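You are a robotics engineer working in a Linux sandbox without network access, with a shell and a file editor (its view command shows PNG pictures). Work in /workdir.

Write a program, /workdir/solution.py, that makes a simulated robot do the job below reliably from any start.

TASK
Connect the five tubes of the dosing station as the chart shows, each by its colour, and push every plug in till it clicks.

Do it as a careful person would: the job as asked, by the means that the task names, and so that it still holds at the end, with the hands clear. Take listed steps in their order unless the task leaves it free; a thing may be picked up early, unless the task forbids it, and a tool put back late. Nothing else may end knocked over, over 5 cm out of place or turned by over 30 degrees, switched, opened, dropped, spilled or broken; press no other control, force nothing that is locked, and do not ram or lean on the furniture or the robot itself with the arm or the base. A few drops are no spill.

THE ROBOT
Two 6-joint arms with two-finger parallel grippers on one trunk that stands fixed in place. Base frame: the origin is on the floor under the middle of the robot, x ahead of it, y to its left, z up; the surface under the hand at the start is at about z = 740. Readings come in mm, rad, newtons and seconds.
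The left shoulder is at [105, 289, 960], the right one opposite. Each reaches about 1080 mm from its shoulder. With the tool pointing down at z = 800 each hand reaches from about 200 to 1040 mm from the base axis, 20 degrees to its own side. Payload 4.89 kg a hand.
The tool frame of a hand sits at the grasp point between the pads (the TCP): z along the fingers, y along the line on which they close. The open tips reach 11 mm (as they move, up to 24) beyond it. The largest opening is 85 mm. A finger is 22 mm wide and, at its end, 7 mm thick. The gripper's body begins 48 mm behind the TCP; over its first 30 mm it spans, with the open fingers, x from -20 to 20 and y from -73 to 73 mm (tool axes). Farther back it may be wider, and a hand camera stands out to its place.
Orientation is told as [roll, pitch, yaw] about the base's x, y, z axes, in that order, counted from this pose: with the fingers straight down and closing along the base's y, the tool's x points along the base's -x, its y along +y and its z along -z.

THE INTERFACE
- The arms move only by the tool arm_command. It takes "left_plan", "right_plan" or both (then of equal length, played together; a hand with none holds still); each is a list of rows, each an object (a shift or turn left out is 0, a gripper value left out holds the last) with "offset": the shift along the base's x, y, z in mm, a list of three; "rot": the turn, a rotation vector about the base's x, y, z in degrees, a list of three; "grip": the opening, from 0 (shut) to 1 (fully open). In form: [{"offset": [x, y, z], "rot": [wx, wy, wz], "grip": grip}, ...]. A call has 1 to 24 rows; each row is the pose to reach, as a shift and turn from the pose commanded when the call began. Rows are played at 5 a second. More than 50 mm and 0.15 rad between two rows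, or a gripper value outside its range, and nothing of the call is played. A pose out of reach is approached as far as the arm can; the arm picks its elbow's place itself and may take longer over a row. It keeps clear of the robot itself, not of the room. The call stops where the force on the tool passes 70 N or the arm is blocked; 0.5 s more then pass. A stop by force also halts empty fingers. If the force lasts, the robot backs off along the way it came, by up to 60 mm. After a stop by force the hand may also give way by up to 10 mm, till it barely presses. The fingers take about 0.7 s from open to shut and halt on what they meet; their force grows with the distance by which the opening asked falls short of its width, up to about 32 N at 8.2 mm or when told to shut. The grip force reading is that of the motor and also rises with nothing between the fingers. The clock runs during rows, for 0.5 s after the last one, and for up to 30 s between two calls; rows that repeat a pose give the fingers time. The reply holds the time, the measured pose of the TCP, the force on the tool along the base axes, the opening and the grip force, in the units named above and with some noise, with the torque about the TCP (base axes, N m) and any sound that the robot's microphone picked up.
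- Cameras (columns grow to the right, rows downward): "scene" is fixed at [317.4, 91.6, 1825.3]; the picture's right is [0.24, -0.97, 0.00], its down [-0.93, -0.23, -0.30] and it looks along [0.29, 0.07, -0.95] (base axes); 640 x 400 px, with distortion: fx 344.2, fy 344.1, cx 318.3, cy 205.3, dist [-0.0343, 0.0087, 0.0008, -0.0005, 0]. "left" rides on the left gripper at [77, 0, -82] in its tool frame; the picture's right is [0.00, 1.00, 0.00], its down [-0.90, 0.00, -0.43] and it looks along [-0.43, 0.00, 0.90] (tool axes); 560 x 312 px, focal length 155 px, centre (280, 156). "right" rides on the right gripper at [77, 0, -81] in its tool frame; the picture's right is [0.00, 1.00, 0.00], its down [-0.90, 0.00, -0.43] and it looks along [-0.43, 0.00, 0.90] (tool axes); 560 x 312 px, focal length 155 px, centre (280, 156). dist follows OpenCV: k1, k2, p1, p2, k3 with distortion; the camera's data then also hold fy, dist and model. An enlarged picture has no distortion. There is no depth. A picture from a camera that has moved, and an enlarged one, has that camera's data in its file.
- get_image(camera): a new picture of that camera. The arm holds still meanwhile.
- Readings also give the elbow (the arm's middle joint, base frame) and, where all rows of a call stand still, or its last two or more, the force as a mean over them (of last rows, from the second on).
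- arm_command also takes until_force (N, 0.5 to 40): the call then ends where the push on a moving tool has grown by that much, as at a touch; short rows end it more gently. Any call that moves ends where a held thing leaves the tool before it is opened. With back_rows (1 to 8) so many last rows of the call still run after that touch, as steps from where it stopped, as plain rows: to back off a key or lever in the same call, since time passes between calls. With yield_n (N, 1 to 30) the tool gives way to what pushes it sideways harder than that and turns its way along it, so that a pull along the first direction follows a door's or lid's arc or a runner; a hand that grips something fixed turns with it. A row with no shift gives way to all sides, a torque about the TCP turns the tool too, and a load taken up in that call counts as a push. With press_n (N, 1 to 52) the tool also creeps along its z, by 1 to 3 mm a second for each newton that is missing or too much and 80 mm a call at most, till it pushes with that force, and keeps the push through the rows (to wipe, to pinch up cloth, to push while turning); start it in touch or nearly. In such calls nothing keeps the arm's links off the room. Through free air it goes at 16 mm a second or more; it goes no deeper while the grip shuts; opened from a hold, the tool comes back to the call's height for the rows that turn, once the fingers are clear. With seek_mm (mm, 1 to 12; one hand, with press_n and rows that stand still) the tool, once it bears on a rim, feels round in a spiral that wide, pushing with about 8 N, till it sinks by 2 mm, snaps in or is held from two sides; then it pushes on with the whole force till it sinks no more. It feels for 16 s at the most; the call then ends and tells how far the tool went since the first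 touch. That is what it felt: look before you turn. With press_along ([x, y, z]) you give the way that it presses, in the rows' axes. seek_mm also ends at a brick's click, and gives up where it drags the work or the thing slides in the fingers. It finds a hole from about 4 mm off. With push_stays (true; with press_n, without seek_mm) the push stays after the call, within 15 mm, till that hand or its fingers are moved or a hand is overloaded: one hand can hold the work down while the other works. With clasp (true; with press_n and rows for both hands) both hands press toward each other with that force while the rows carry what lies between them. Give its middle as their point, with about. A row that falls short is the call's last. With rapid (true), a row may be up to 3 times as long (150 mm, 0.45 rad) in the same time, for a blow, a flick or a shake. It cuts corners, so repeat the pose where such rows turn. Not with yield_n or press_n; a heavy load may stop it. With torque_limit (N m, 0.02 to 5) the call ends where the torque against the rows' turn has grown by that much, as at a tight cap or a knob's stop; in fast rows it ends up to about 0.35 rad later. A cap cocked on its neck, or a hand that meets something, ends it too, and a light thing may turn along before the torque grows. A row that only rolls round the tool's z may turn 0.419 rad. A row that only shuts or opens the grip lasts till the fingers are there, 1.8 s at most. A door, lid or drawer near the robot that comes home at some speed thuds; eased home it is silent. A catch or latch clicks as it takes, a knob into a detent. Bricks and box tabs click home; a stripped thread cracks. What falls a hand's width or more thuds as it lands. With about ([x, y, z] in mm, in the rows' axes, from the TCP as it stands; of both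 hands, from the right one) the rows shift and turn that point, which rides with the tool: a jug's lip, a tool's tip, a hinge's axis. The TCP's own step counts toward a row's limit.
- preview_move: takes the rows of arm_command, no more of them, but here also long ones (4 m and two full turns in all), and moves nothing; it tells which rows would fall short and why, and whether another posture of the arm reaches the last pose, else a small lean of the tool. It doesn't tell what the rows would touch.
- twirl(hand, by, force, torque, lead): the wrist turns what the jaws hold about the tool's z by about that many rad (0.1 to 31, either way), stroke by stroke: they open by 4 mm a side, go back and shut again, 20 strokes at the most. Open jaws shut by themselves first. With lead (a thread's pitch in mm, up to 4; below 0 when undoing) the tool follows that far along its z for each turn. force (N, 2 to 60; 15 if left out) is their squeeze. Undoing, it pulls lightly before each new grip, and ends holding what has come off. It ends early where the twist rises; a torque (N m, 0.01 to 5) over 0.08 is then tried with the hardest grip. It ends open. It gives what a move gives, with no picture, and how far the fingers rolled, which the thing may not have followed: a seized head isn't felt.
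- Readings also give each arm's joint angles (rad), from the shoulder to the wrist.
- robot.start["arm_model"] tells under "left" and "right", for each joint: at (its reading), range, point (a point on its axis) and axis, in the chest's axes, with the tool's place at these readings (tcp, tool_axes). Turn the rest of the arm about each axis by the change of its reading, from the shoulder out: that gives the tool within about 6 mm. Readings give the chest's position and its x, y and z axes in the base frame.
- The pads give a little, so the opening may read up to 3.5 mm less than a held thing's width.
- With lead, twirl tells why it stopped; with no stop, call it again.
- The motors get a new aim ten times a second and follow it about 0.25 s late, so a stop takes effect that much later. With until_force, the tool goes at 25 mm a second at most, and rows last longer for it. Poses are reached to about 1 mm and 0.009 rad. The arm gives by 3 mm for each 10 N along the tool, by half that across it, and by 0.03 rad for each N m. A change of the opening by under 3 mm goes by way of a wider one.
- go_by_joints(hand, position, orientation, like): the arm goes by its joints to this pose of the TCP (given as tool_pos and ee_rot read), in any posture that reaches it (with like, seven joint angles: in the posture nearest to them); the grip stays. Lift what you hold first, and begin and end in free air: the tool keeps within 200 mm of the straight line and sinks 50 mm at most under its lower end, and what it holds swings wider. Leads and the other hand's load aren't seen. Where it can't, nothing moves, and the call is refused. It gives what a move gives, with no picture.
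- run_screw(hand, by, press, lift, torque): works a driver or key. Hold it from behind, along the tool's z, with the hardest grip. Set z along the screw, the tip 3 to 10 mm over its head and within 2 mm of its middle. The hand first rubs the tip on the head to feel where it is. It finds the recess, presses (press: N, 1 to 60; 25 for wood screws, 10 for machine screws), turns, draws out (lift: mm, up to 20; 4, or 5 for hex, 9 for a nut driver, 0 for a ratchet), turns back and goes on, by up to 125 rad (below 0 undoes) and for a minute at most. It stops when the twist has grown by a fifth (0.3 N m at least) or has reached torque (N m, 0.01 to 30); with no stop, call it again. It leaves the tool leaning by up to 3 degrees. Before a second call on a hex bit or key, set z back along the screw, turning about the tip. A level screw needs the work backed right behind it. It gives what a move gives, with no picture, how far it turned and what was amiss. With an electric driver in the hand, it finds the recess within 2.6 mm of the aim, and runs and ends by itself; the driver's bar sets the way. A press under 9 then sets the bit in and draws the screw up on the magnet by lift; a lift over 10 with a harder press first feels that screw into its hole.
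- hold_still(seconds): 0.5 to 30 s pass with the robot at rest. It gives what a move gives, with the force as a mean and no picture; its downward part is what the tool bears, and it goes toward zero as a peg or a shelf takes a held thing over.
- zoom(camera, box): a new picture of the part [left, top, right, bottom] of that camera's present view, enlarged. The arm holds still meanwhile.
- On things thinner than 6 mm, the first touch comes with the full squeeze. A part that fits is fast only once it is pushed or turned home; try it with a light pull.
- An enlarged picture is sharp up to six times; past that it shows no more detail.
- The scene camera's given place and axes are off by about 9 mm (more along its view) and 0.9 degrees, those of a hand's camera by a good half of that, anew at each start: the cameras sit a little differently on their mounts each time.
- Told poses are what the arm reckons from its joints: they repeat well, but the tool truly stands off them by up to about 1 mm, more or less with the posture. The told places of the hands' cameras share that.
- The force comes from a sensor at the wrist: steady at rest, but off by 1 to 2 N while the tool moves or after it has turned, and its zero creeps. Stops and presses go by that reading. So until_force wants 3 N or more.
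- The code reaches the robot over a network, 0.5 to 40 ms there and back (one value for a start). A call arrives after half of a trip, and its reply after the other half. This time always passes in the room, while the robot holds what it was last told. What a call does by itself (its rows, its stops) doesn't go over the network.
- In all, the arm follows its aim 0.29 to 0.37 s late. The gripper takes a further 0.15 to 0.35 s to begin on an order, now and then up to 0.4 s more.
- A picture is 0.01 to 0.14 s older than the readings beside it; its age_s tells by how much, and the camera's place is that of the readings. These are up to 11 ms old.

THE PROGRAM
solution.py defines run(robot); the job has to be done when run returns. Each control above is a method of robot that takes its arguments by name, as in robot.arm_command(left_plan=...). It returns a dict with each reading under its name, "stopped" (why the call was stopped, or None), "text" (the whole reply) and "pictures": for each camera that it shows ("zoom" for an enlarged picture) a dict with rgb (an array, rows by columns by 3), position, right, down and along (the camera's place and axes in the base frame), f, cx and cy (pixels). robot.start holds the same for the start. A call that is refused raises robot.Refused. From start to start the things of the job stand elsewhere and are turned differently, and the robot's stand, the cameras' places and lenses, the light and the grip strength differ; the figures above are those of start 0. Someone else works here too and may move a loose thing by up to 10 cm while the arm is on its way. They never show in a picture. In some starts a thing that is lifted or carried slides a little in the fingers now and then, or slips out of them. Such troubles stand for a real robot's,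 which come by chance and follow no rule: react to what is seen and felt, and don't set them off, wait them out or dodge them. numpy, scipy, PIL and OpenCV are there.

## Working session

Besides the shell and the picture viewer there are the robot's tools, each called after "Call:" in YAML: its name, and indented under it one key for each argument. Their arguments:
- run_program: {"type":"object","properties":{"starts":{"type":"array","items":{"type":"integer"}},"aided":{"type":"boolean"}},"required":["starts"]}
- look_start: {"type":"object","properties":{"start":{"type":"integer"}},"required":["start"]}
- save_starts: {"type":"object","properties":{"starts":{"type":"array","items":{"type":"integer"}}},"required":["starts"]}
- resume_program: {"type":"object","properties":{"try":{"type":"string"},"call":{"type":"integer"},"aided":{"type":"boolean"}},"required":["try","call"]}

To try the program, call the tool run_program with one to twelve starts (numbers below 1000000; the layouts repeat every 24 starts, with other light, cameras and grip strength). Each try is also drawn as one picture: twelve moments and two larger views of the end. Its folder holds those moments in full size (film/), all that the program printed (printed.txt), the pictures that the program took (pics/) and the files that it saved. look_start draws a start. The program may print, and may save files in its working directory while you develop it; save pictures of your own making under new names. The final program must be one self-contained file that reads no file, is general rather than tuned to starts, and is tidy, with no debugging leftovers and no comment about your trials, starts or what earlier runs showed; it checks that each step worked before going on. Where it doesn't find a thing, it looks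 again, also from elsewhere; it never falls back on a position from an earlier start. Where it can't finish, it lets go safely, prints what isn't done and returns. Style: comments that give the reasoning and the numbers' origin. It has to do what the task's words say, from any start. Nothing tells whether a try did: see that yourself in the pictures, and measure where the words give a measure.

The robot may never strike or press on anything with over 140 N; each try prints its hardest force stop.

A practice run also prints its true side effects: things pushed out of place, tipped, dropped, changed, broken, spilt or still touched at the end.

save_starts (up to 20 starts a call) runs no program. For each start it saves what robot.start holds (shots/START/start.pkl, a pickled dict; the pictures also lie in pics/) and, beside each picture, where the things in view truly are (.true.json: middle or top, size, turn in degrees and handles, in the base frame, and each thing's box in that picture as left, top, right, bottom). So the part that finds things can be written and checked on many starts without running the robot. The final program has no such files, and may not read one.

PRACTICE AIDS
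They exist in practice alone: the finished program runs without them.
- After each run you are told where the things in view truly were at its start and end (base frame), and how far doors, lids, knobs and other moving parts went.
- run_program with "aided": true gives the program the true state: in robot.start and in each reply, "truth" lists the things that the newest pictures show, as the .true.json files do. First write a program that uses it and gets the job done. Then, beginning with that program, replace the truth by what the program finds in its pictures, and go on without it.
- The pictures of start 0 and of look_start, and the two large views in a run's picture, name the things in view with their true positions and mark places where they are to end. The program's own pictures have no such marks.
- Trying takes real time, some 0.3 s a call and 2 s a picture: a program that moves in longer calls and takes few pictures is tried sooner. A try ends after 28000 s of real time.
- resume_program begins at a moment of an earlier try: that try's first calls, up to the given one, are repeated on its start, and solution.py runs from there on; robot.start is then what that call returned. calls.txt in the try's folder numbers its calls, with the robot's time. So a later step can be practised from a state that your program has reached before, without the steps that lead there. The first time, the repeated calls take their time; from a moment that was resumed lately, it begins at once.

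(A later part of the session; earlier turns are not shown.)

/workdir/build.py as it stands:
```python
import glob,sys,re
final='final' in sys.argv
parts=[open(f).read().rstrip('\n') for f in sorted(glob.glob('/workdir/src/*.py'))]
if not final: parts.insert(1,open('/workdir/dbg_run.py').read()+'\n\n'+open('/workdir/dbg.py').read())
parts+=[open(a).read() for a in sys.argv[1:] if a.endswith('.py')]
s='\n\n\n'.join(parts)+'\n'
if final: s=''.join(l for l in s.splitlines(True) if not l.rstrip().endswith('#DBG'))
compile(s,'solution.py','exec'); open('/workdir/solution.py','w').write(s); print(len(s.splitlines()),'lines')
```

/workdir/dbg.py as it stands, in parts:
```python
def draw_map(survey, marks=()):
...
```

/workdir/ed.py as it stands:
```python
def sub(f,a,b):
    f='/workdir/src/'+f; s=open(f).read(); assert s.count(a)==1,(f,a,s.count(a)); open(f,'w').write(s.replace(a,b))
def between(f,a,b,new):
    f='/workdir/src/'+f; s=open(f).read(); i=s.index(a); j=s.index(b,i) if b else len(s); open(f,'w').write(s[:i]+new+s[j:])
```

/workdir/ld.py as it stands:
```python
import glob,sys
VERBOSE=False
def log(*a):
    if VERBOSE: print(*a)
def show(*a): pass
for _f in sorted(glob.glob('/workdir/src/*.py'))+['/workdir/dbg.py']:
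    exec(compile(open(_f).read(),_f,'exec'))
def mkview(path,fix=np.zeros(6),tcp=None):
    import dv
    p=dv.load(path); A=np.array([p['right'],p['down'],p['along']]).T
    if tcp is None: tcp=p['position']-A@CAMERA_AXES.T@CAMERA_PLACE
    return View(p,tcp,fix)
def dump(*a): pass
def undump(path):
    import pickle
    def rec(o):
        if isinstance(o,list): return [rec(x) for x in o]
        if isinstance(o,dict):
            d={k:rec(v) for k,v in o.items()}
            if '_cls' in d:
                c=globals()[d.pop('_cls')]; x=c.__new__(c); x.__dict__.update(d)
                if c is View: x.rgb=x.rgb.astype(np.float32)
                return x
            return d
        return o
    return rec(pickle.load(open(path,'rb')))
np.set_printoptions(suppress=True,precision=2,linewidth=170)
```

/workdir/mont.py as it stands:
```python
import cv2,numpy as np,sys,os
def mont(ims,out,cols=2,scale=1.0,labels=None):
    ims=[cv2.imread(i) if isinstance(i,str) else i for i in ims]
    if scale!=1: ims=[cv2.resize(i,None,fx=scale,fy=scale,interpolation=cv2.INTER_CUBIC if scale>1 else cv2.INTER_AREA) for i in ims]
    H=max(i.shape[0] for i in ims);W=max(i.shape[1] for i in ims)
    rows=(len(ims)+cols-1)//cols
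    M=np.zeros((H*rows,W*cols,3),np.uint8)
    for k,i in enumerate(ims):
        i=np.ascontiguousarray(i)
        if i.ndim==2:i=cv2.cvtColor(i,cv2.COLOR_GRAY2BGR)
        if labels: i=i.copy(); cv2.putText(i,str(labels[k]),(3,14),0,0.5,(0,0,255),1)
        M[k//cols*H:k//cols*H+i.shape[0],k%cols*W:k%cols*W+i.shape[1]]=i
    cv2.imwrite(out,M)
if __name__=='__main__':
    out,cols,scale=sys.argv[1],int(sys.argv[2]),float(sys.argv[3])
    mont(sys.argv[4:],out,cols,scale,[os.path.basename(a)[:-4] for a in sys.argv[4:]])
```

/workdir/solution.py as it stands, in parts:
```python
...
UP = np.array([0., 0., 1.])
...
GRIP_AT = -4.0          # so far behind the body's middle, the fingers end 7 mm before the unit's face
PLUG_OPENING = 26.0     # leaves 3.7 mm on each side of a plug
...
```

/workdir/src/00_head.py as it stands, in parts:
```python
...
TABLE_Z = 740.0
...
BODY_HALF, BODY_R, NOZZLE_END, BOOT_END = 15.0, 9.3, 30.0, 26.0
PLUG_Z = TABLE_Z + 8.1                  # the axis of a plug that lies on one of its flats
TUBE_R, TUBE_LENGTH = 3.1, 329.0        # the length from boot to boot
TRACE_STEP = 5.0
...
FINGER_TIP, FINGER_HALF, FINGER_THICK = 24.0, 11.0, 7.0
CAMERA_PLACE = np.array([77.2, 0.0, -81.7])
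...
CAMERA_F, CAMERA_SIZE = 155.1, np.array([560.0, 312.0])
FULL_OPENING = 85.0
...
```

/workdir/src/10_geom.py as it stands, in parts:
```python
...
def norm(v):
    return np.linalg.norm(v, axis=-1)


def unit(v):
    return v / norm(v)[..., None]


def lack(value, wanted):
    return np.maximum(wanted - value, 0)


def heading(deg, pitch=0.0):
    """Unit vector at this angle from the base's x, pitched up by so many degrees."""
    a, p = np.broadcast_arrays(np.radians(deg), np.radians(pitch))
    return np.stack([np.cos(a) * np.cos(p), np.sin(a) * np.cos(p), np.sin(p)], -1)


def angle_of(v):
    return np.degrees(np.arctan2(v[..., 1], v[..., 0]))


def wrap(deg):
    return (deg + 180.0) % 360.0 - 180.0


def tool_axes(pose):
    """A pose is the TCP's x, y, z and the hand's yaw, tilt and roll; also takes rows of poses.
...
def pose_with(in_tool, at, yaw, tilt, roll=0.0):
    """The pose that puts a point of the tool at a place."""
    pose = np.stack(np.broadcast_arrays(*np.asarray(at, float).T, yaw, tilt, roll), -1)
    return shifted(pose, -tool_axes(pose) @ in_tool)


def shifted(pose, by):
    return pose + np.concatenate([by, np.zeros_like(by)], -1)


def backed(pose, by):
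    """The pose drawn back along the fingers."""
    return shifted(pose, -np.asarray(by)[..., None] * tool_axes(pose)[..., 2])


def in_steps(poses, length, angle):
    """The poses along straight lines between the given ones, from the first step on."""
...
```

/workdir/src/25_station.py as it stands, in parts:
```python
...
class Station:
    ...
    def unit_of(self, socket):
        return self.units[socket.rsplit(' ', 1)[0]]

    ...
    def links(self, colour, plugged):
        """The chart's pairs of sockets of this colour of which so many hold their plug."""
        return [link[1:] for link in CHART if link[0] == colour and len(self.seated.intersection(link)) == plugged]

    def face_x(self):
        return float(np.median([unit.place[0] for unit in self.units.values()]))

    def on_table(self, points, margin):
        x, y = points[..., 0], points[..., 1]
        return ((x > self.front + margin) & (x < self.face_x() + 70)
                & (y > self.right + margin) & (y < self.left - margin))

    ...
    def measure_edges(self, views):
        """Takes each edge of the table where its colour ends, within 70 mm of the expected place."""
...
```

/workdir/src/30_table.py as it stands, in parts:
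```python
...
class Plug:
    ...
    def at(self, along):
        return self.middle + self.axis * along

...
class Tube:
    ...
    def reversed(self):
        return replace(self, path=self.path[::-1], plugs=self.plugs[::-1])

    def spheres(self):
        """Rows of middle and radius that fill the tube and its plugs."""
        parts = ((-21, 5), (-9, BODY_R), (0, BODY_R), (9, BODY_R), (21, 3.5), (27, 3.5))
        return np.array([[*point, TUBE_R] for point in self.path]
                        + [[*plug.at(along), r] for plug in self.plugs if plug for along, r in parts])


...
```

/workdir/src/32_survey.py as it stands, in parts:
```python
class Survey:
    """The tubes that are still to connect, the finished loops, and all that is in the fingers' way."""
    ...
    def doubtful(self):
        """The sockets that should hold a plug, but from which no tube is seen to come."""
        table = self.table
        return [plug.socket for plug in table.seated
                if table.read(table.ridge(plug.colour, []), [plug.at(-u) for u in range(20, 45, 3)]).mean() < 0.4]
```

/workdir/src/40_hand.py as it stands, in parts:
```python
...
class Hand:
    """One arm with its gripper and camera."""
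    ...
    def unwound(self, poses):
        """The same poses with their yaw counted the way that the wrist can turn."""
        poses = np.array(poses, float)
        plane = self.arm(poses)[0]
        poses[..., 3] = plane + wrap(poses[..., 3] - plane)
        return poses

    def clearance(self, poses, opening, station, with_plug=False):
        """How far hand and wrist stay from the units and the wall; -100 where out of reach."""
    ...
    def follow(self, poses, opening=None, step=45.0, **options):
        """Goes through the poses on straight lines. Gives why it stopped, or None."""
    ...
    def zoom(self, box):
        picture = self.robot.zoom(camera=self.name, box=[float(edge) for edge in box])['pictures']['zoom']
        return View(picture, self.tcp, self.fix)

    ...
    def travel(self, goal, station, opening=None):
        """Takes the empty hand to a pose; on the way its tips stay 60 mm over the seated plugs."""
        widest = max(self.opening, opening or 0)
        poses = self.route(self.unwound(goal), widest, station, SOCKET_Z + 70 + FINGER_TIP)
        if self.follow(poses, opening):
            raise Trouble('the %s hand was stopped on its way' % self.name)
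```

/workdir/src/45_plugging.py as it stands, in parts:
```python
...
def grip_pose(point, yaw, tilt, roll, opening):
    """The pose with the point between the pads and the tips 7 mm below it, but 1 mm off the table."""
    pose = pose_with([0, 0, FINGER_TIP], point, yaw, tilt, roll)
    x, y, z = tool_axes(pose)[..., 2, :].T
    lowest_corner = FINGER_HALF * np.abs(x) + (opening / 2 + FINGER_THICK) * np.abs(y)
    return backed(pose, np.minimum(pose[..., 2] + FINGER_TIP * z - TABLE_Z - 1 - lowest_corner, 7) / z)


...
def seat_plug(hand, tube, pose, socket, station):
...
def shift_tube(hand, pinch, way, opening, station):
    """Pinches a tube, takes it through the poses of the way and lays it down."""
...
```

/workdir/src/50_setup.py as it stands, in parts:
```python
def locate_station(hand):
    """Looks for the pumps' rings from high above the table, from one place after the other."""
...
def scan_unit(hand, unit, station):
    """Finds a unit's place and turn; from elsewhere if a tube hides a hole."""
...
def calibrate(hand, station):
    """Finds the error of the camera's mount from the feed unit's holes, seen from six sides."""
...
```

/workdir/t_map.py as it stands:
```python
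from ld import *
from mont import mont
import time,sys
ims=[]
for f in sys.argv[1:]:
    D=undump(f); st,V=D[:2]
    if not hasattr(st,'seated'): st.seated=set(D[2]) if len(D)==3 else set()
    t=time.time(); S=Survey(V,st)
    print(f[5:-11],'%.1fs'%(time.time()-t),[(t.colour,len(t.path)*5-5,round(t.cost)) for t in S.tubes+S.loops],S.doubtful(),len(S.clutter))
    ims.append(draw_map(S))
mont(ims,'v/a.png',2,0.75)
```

```bash
cd /workdir && cat > src/55_plan.py <<'E'
def finger_room(poses, opening, spheres):
    """How far spheres stay from the fingers, and from the space between them, on the way down."""
    x, y, z = np.einsum('nkj,nji->ink', spheres[None, :, :3] - poses[:, None, :3], tool_axes(poses))
    radii = spheres[:, 3]
    # From 6 mm above their tips on the fingers thicken. A tube in the air gives way to them.
    half = opening / 2 + FINGER_THICK + 0.5 * lack(z - radii / 2, FINGER_TIP - 6) - 8 * (spheres[:, 2] > PLUG_Z + 17)
    return np.min(np.hypot(lack(FINGER_HALF, np.abs(x)), lack(half, np.abs(y))) - radii, 1, initial=50)


def only_if(condition, cost):
    return np.where(condition, cost, np.inf)


class Planner:
    """Chooses the next step from a survey. Costs are reckoned as mm of way; inf means it can't be done."""

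    def __init__(self, survey, station, hands, active):
        self.survey, self.station, self.hands, self.active = survey, station, hands, active

    def tasks(self):
        """Each plug that may go next: its cost, its tube with that plug first, and its socket."""
        station = self.station
        for colour in COLOURS:
            tubes = [tube for tube in self.survey.tubes if tube.colour == colour]
            for link in station.links(colour, 1):
                for tube in tubes:
                    if tube.plugs[0].socket in link:
                        yield -400, tube.reversed(), link[1 - link.index(tube.plugs[0].socket)]
            # The left tube takes the left pair of sockets and its left plug the left one: nothing crosses.
            loose = sorted((tube for tube in tubes if not tube.plugs[0].socket), key=lambda t: -t.path[:, 1].mean())
            for tube, link in zip(loose, station.links(colour, 0)):
                tube = tube if tube.path[0, 1] > tube.path[-1, 1] else tube.reversed()
                for tube, socket in ((tube, link[0]), (tube.reversed(), link[1])):
                    yield self.opening_cost(tube, link, socket), tube, socket

    def opening_cost(self, tube, link, socket):
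        """The cost of beginning a link. The finished loop will hang over 190 mm of table before its sockets."""
        face, holes = self.station.face_x(), [self.station.hole(name) for name in link]
        buried = sum(plug.middle[0] > face - 210 and holes[1][1] - 30 < plug.middle[1] < holes[0][1] + 30
                     for other in self.survey.tubes if set(other.plugs) != set(tube.plugs)
                     for plug in other.plugs if plug and not plug.socket)
        # A tube that is pulled trails behind; one that is pushed bulges and shoves its far plug.
        pushed = lack(norm(self.station.hole(socket) - tube.path[-1]), 330)
        return (face - tube.path[:, 0].mean()) + 60 * tube.cover + 30 * buried + 0.3 * pushed

    def hands_for(self, socket):
        """The hands that reach a socket, each with the cost of using it."""
        hole, yaw = self.station.hole(socket), self.station.unit_of(socket).yaw
        for hand in self.hands:
            poses = [hand.unwound(grip_pose(hole - way * heading(yaw), yaw, 15, SEATING_ROLLS, PLUG_OPENING))
                     for way in (19, 70)]
            if np.min([hand.clearance(pose, PLUG_OPENING, self.station) for pose in poses], 0).max() > 0:
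                yield hand, 10 * (hand is not self.active) + 0.1 * lack(hand.side * hole[1], 0)

    def room(self, hand, poses, opening):
        """The hand's room from the station while it comes down to each of the poses."""
        return np.min([hand.clearance(backed(poses, by), opening, self.station) for by in (0, 55, 110)], 0)

    def grip(self, tube, socket):
        """The best way to grip a tube's first plug: cost, hand and pose."""
        plug, best = tube.plugs[0], (np.inf, None, None)
        if plug is None:
            return best
        tilts, rolls = np.array(list(itertools.product((10, 17, 24), (0, -5, 5)))).T
        for hand, cost in self.hands_for(socket):
            poses = hand.unwound(grip_pose(plug.at(GRIP_AT), plug.yaw, tilts, rolls, PLUG_OPENING))
            room = self.room(hand, poses, PLUG_OPENING)
            free = finger_room(poses, PLUG_OPENING, self.survey.obstacles(tube))
            costs = only_if((room > 3) & (free > 0),
                            cost + tilts - 10 + 6 * np.abs(rolls) + 3 * lack(room, 10) + 10 * lack(free, 4))
            if costs.min() < best[0]:
                best = costs.min(), hand, poses[np.argmin(costs)]
        return best

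    def pinches(self, tube, unseen):
        """The best way to pinch the tube at each point: cost, index on the path, hand, pose, opening."""
        obstacles, found = self.survey.obstacles(tube), {}
        # Within 110 mm of a socket the tube is too high for the pads.
        indices = np.arange(3, len(tube.path) - (22 if tube.anchor else 4), 2)
        index, flip, tilt, roll = np.array(list(itertools.product(indices, (0, 180), (0, -8, 8), (0, -5, 5))),
                                           int).reshape(-1, 4).T
        if not len(index):
            return []
        points = tube.path[index] * [1, 1, 0] + (TABLE_Z + TUBE_R) * UP
        course = angle_of(tube.path[index - 2] - tube.path[index + 2])
        # Fingers that come down askew need less room toward the station, and turn the tube as they shut.
        for hand, skew, spare in itertools.product(self.hands, (0, -20, 20, -40, 40), (0, 12)):
            opening = 16 + spare + 2 * FINGER_HALF * abs(np.tan(np.radians(skew)))
            poses = hand.unwound(grip_pose(points, course + flip + skew, tilt, roll, opening))
            room, free = self.room(hand, poses, opening), finger_room(poses, opening, obstacles)
            costs = only_if((room > 3) & (free > 0) & self.station.on_table(points, 8),
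                            0.6 * (unseen + TRACE_STEP * index) + 0.6 * abs(skew) - spare + 2 * np.abs(tilt)
                            + 8 * np.abs(roll) + 3 * lack(room, 10) + 8 * lack(free, 5) + 10 * (hand is not self.active))
            for k in np.flatnonzero(np.isfinite(costs)):
                if costs[k] < found.get((index[k], hand), [np.inf])[0]:
                    found[index[k], hand] = costs[k], index[k], hand, poses[k], opening, skew
        return list(found.values())

    def shift(self, tube, socket, tried):
        """The best way to take a tube's first plug to a free place: cost, hand, pinch, way, opening.

        The tube is stiff enough that the tail before the pinch keeps its shape in the air.
        """
        station, obstacles, path = self.station, self.survey.obstacles(tube), tube.path
        unseen = 0 if tube.plugs[0] else lack(TRACE_STEP * (len(path) - 1), TUBE_LENGTH)
        pinches = [(cost + 60 * sum(norm(pose[:2] - place[:2]) < 25 for place in tried), index, hand, pose, *more)
                   for cost, index, hand, pose, *more in self.pinches(tube, unseen)]
        *moves, extra = np.array(list(itertools.product(range(-180, 181, 15), range(-180, 181, 15), [0], (0, -30, 30)))).T
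        moves, best = np.transpose(moves), (np.inf,)
        for cost, index, hand, pinch, opening, skew in sorted(pinches, key=lambda option: option[0])[:8]:
            point, tail = path[index], unseen + TRACE_STEP * index + BOOT_END
            course = angle_of(path[index - 2] - path[index + 2])
            plug = tube.plugs[0] or Plug(tube.colour, point + tail * heading(course), course)
            # The tube swings about a point near its far end, bending a little as it does.
            pivot = path[max(len(path) - 11, index + 4) if index + 4 < len(path) else -1]
            reach, ends = norm(point - pivot), point + moves
            turn = 1.3 * wrap(angle_of(ends - pivot) - angle_of(point - pivot)) + extra
            middles = ends + norm((plug.middle - point)[:2]) * heading(angle_of(plug.middle - point) + turn)
            middles[:, 2], yaws = PLUG_Z, plug.yaw + turn
            longest = max(reach, TRACE_STEP * (len(path) - 11 - index) - 10) if tube.anchor else np.inf
            keep = (station.on_table(middles, 35) & station.on_table(ends, 15) & (norm(middles - plug.middle) > 25)
                    & (norm(ends - pivot) <= longest) & (np.abs(turn) < 120))
            if not keep.any():
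                continue
            ends, turn, middles, yaws = ends[keep], turn[keep], middles[keep], yaws[keep]
            grips = grip_pose(middles + GRIP_AT * heading(yaws), yaws, 15, 0, PLUG_OPENING)
            room = np.max([self.room(user, user.unwound(grips), PLUG_OPENING) for user, _ in self.hands_for(socket)], 0)
            free = finger_room(grips, PLUG_OPENING, obstacles)
            goals = grip_pose(ends * [1, 1, 0] + (TABLE_Z + TUBE_R + 5) * UP, pinch[3] - skew + turn, *pinch[4:], 16)
            goals[:, 2] = pinch[2] + 4
            costs = only_if((room > 3) & (free > 0) & (self.room(hand, goals, 16) > 5),
                            cost + 0.3 * norm(ends - point) + 0.3 * np.abs(turn) + 0.5 * np.abs(extra[keep])
                            + 4 * lack(room, 15 + 0.2 * tail) + 5 * lack(free, 10 + 0.1 * tail)
                            + 3 * lack(finger_room(goals, 16, obstacles), 3) + 2 * lack(middles[:, 0] - station.front, 60)
                            + lack(norm(ends - pivot), reach - 20) + 0.1 * norm(middles - station.hole(socket)))
            if costs.min() < best[0]:
                goal = goals[np.argmin(costs)]
                way = [shifted(pose, min(10 + 0.6 * tail, 100) * UP) for pose in (pinch, goal)]
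                if tube.anchor:
                    # What is lifted far must come nearer to the socket.
                    way = [shifted(pose, -unit(pose[:3] - pivot) * lack(longest + 10, norm(pose[:3] - 21 * UP - pivot)))
                           for pose in way]
                if hand.clearance(in_steps([pinch, *way, goal], 15, 8), 8, station).min() > 0:
                    best = costs.min(), hand, pinch, [*way, goal], opening
        return best
E
cat > src/60_job.py <<'E'
class Job:
    def __init__(self, robot):
        self.left, self.right = self.hands = Hand(robot, 'left'), Hand(robot, 'right')
        self.station = None
        self.active = self.left
        self.failures = Counter()   # steps that didn't seat a plug, by socket
        self.missed = []            # where plugs lay that were tried in vain
        self.pinched = []           # where tubes were pinched

    def rest_pose(self, hand):
        """High up at its own side, clear of the wall and of the other arm's work."""
        return np.array([400, 380, 1120, 0, 0, 0.]) if hand is self.left else np.array([420, -480, 1100, 0, 0, 0.])

    def use(self, hand):
        if hand is not self.active:
            self.active.travel(self.rest_pose(self.active), self.station)
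            self.active = hand

    def set_up(self):
        self.right.follow([shifted(self.right.pose, 60 * UP), self.rest_pose(self.right)], FULL_OPENING)
        self.station = station = locate_station(self.left)
        station.measure_edges(self.pictures_of_table())
        for hand, names in ((self.right, ('GUM pump', 'GUM can')), (self.left, ('WATER can', 'DEV pump', 'DEV can'))):
            self.use(hand)
            hand.grip(FULL_OPENING)
            calibrate(hand, station)
            for name in names:
                scan_unit(hand, station.units[name], station)
        station.measure_edges(self.pictures_of_table())
        log('edges', station.front, station.left, station.right)  #DBG

    def pictures_of_table(self):
        """Four enlarged pictures from 450 mm up cover the table at about 1 mm a pixel."""
        hand, station = self.active, self.station
        eye = [station.face_x() - 220, (station.left + station.right) / 2, TABLE_Z + 450]
        hand.travel(pose_with(CAMERA_PLACE, eye, 0, 0), station)
        width, height = CAMERA_SIZE / 3
        return [hand.zoom([x, y, x + width, y + height]) for y in (5, 100) for x in (285 - width, 275)]

    def step(self, survey):
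        """Seats the plug that costs least, or first takes it to a place where it can be gripped."""
        planner = Planner(survey, self.station, self.hands, self.active)
        options = []
        for cost, tube, socket in planner.tasks():
            grip_cost, *grip = planner.grip(tube, socket)
            if tube.plugs[0] and sum(norm(tube.plugs[0].middle - place) < 15 for place in self.missed) > 1:
                grip_cost = np.inf
            options.append((cost + 80 * self.failures[socket] + min(grip_cost, 120), grip_cost, tube, socket, grip))
        log('options', [(round(o[0]), o[3], o[1] < np.inf) for o in options])  #DBG
        for _, grip_cost, tube, socket, (hand, pose) in sorted(options, key=lambda option: option[0]):
            if grip_cost < np.inf:
                log('SEAT', hand.name, socket, tube.plugs[0], pose)  #DBG
                show('map', draw_map(survey, [finger_marks(pose, PLUG_OPENING)]))  #DBG
                self.failures[socket] += 1
                self.missed.append(tube.plugs[0].middle)
                self.use(hand)
                seat_plug(hand, tube, pose, socket, self.station)
                return True
            cost, *shift = planner.shift(tube, socket, self.pinched)
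            if shift:
                hand, pinch, way, opening = shift
                log('SHIFT', round(cost), hand.name, socket, pinch, way[-1], opening)  #DBG
                show('map', draw_map(survey, [finger_marks(pinch, opening), finger_marks(way[-1], 8)]))  #DBG
                self.failures[socket] += 0.5
                self.pinched.append(pinch)
                self.use(hand)
                shift_tube(hand, pinch, way, opening, self.station)
                return True
        show('map', draw_map(survey))  #DBG
        return False

    def work(self):
        for _ in range(22):
            views = self.pictures_of_table()
            dump('survey', (self.station, views))  #DBG
            survey = Survey(views, self.station)
            log('doubtful', survey.doubtful())  #DBG
            try:
                if not self.step(survey):
                    return
            except Trouble as why:
                log('TROUBLE', why)  #DBG


def run(robot):
    job = Job(robot)
    job.set_up()
    job.work()
    print(len(job.station.seated), 'seated', sum(job.failures.values()))
E
cat >> dbg.py <<'E'


def finger_marks(pose, opening):
    h = opening / 2 + FINGER_THICK
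    return np.array([pose[:3] + tool_axes(pose) @ [x, y, FINGER_TIP] for x, y in ((-11, -h), (-11, h), (11, h), (25, 0), (11, -h), (-11, -h))])
E
cat > t_plan.py <<'E'
from ld import *
from mont import mont
import time,sys
class R:
    start={k+'_'+n:v for k in('left','right') for n,v in dict(tool_pos=[500,0,1100],ee_rot=[0,0,0],ft_force=[0,0,0],opening=85).items()}
ims=[]
for f in sys.argv[1:]:
    D=undump(f); st,V=D[:2]
    if not hasattr(st,'seated'): st.seated=set(D[2]) if len(D)==3 else set()
    S=Survey(V,st); H=Hand(R,'left'),Hand(R,'right'); P=Planner(S,st,H,H[0]); marks=[]; out=[]
    for c,tube,sock in P.tasks():
        g=P.grip(tube,sock)
        if g[1]: marks.append(finger_marks(g[2],25)); out.append('%d+%d%s'%(c,g[0],g[1].name[0]))
        else:
            t=time.time(); s=P.shift(tube,sock,[]); out.append('%d S%.0f(%.0fs)'%(c,s[0],time.time()-t))
            if len(s)>1: marks+=[np.vstack([finger_marks(s[2],s[4]),finger_marks(s[3][-1],1)])]
    print(f[5:-11],*out,sep=', ')
    ims.append(draw_map(S,marks))
mont(ims,'v/a.png',2,0.75)
E
python t_plan.py runs/008_start{0,2,11,12,13,18,19,22}/d001_survey.pkl  $(ls runs/009_start3/*survey.pkl | sed -n '4p') $(ls runs/009_start10/*survey.pkl | sed -n '8p')
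```

```text
008_start0/d001, 103+19l, 148 S138(3s), 152 S109(4s), 193 S318(2s), 225+0l, 249+0l, 300+0l, 307+1l, 156+7l, 104+10r
008_start2/d001, 104+0l, 163 S101(4s), 268+0l, 274+33l, 299+0l, 304+0l, 184 S173(3s), 136+6l, 256 S36(4s), 231+10r
008_start11/d001, 273+0l, 331 S131(2s), 328+0l, 346 S54(4s), 367+0l, 358+0l, 247 S97(3s), 211+6l, 180 S68(5s), 132+10r
008_start12/d001, 68 S79(3s), 139 S135(2s), 306+0l, 306 S290(2s), 299 S264(2s), 299+0l, 119 S78(4s), 59 S145(3s), 239+10r, 209+10r
008_start13/d001, 89+46l, 144+60l, 190 S143(4s), 232+0l, 337+0l, 340+0l, 228+0l, 230+6l, 176 S46(6s), 137+10r
008_start18/d001, 43+47l, 94 S119(3s), 292+0l, 287 S112(6s), 285+0l, 298 S40(5s), 181+0l, 146+0l, 266+2l, 230+10r
008_start19/d001, 282+0l, 326+0l, 147 S73(4s), 163 S103(4s), 322 S87(3s), 331 S50(4s), 232 S111(4s), 211+6l, 188+10r, 130+10r
008_start22/d001, 204+0l, 243 S98(3s), 214 S58(3s), 211+0l, 279+0l, 290+0l, 236+69l, 221+1l, 208 S101(3s), 150+10r
009_start3/d019, 77 S66(3s), 154 S95(3s), 237+0l, 237+0l, 287+0l, 287+0l, -400 S109(1s)
009_start10/d043, 263+0l, 263+0l, -400 S47(2s)
```

View /workdir/v/a.png

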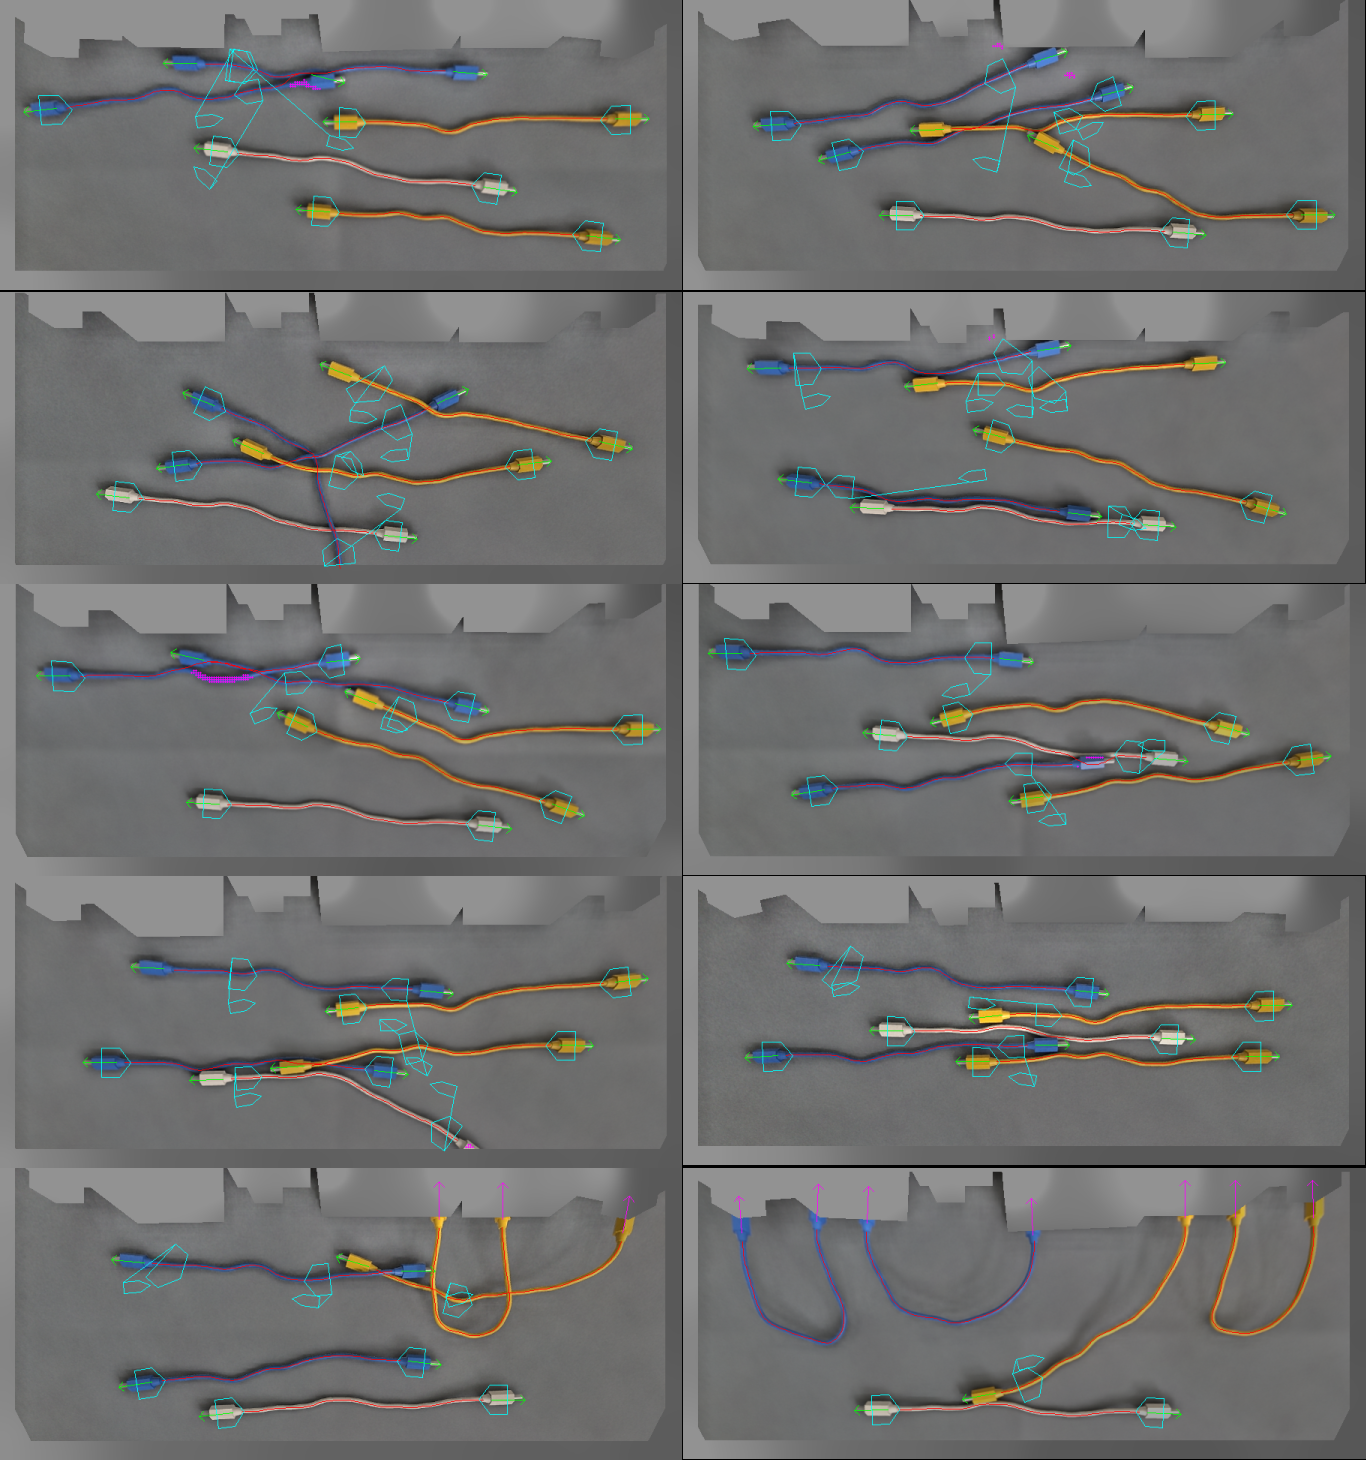

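```bash
cd /workdir && df -h . | tail -1; du -sh runs; python build.py
```

```text
/dev/vda        252G  2.0G   80G   3% /
539M	runs
1550 lines
```

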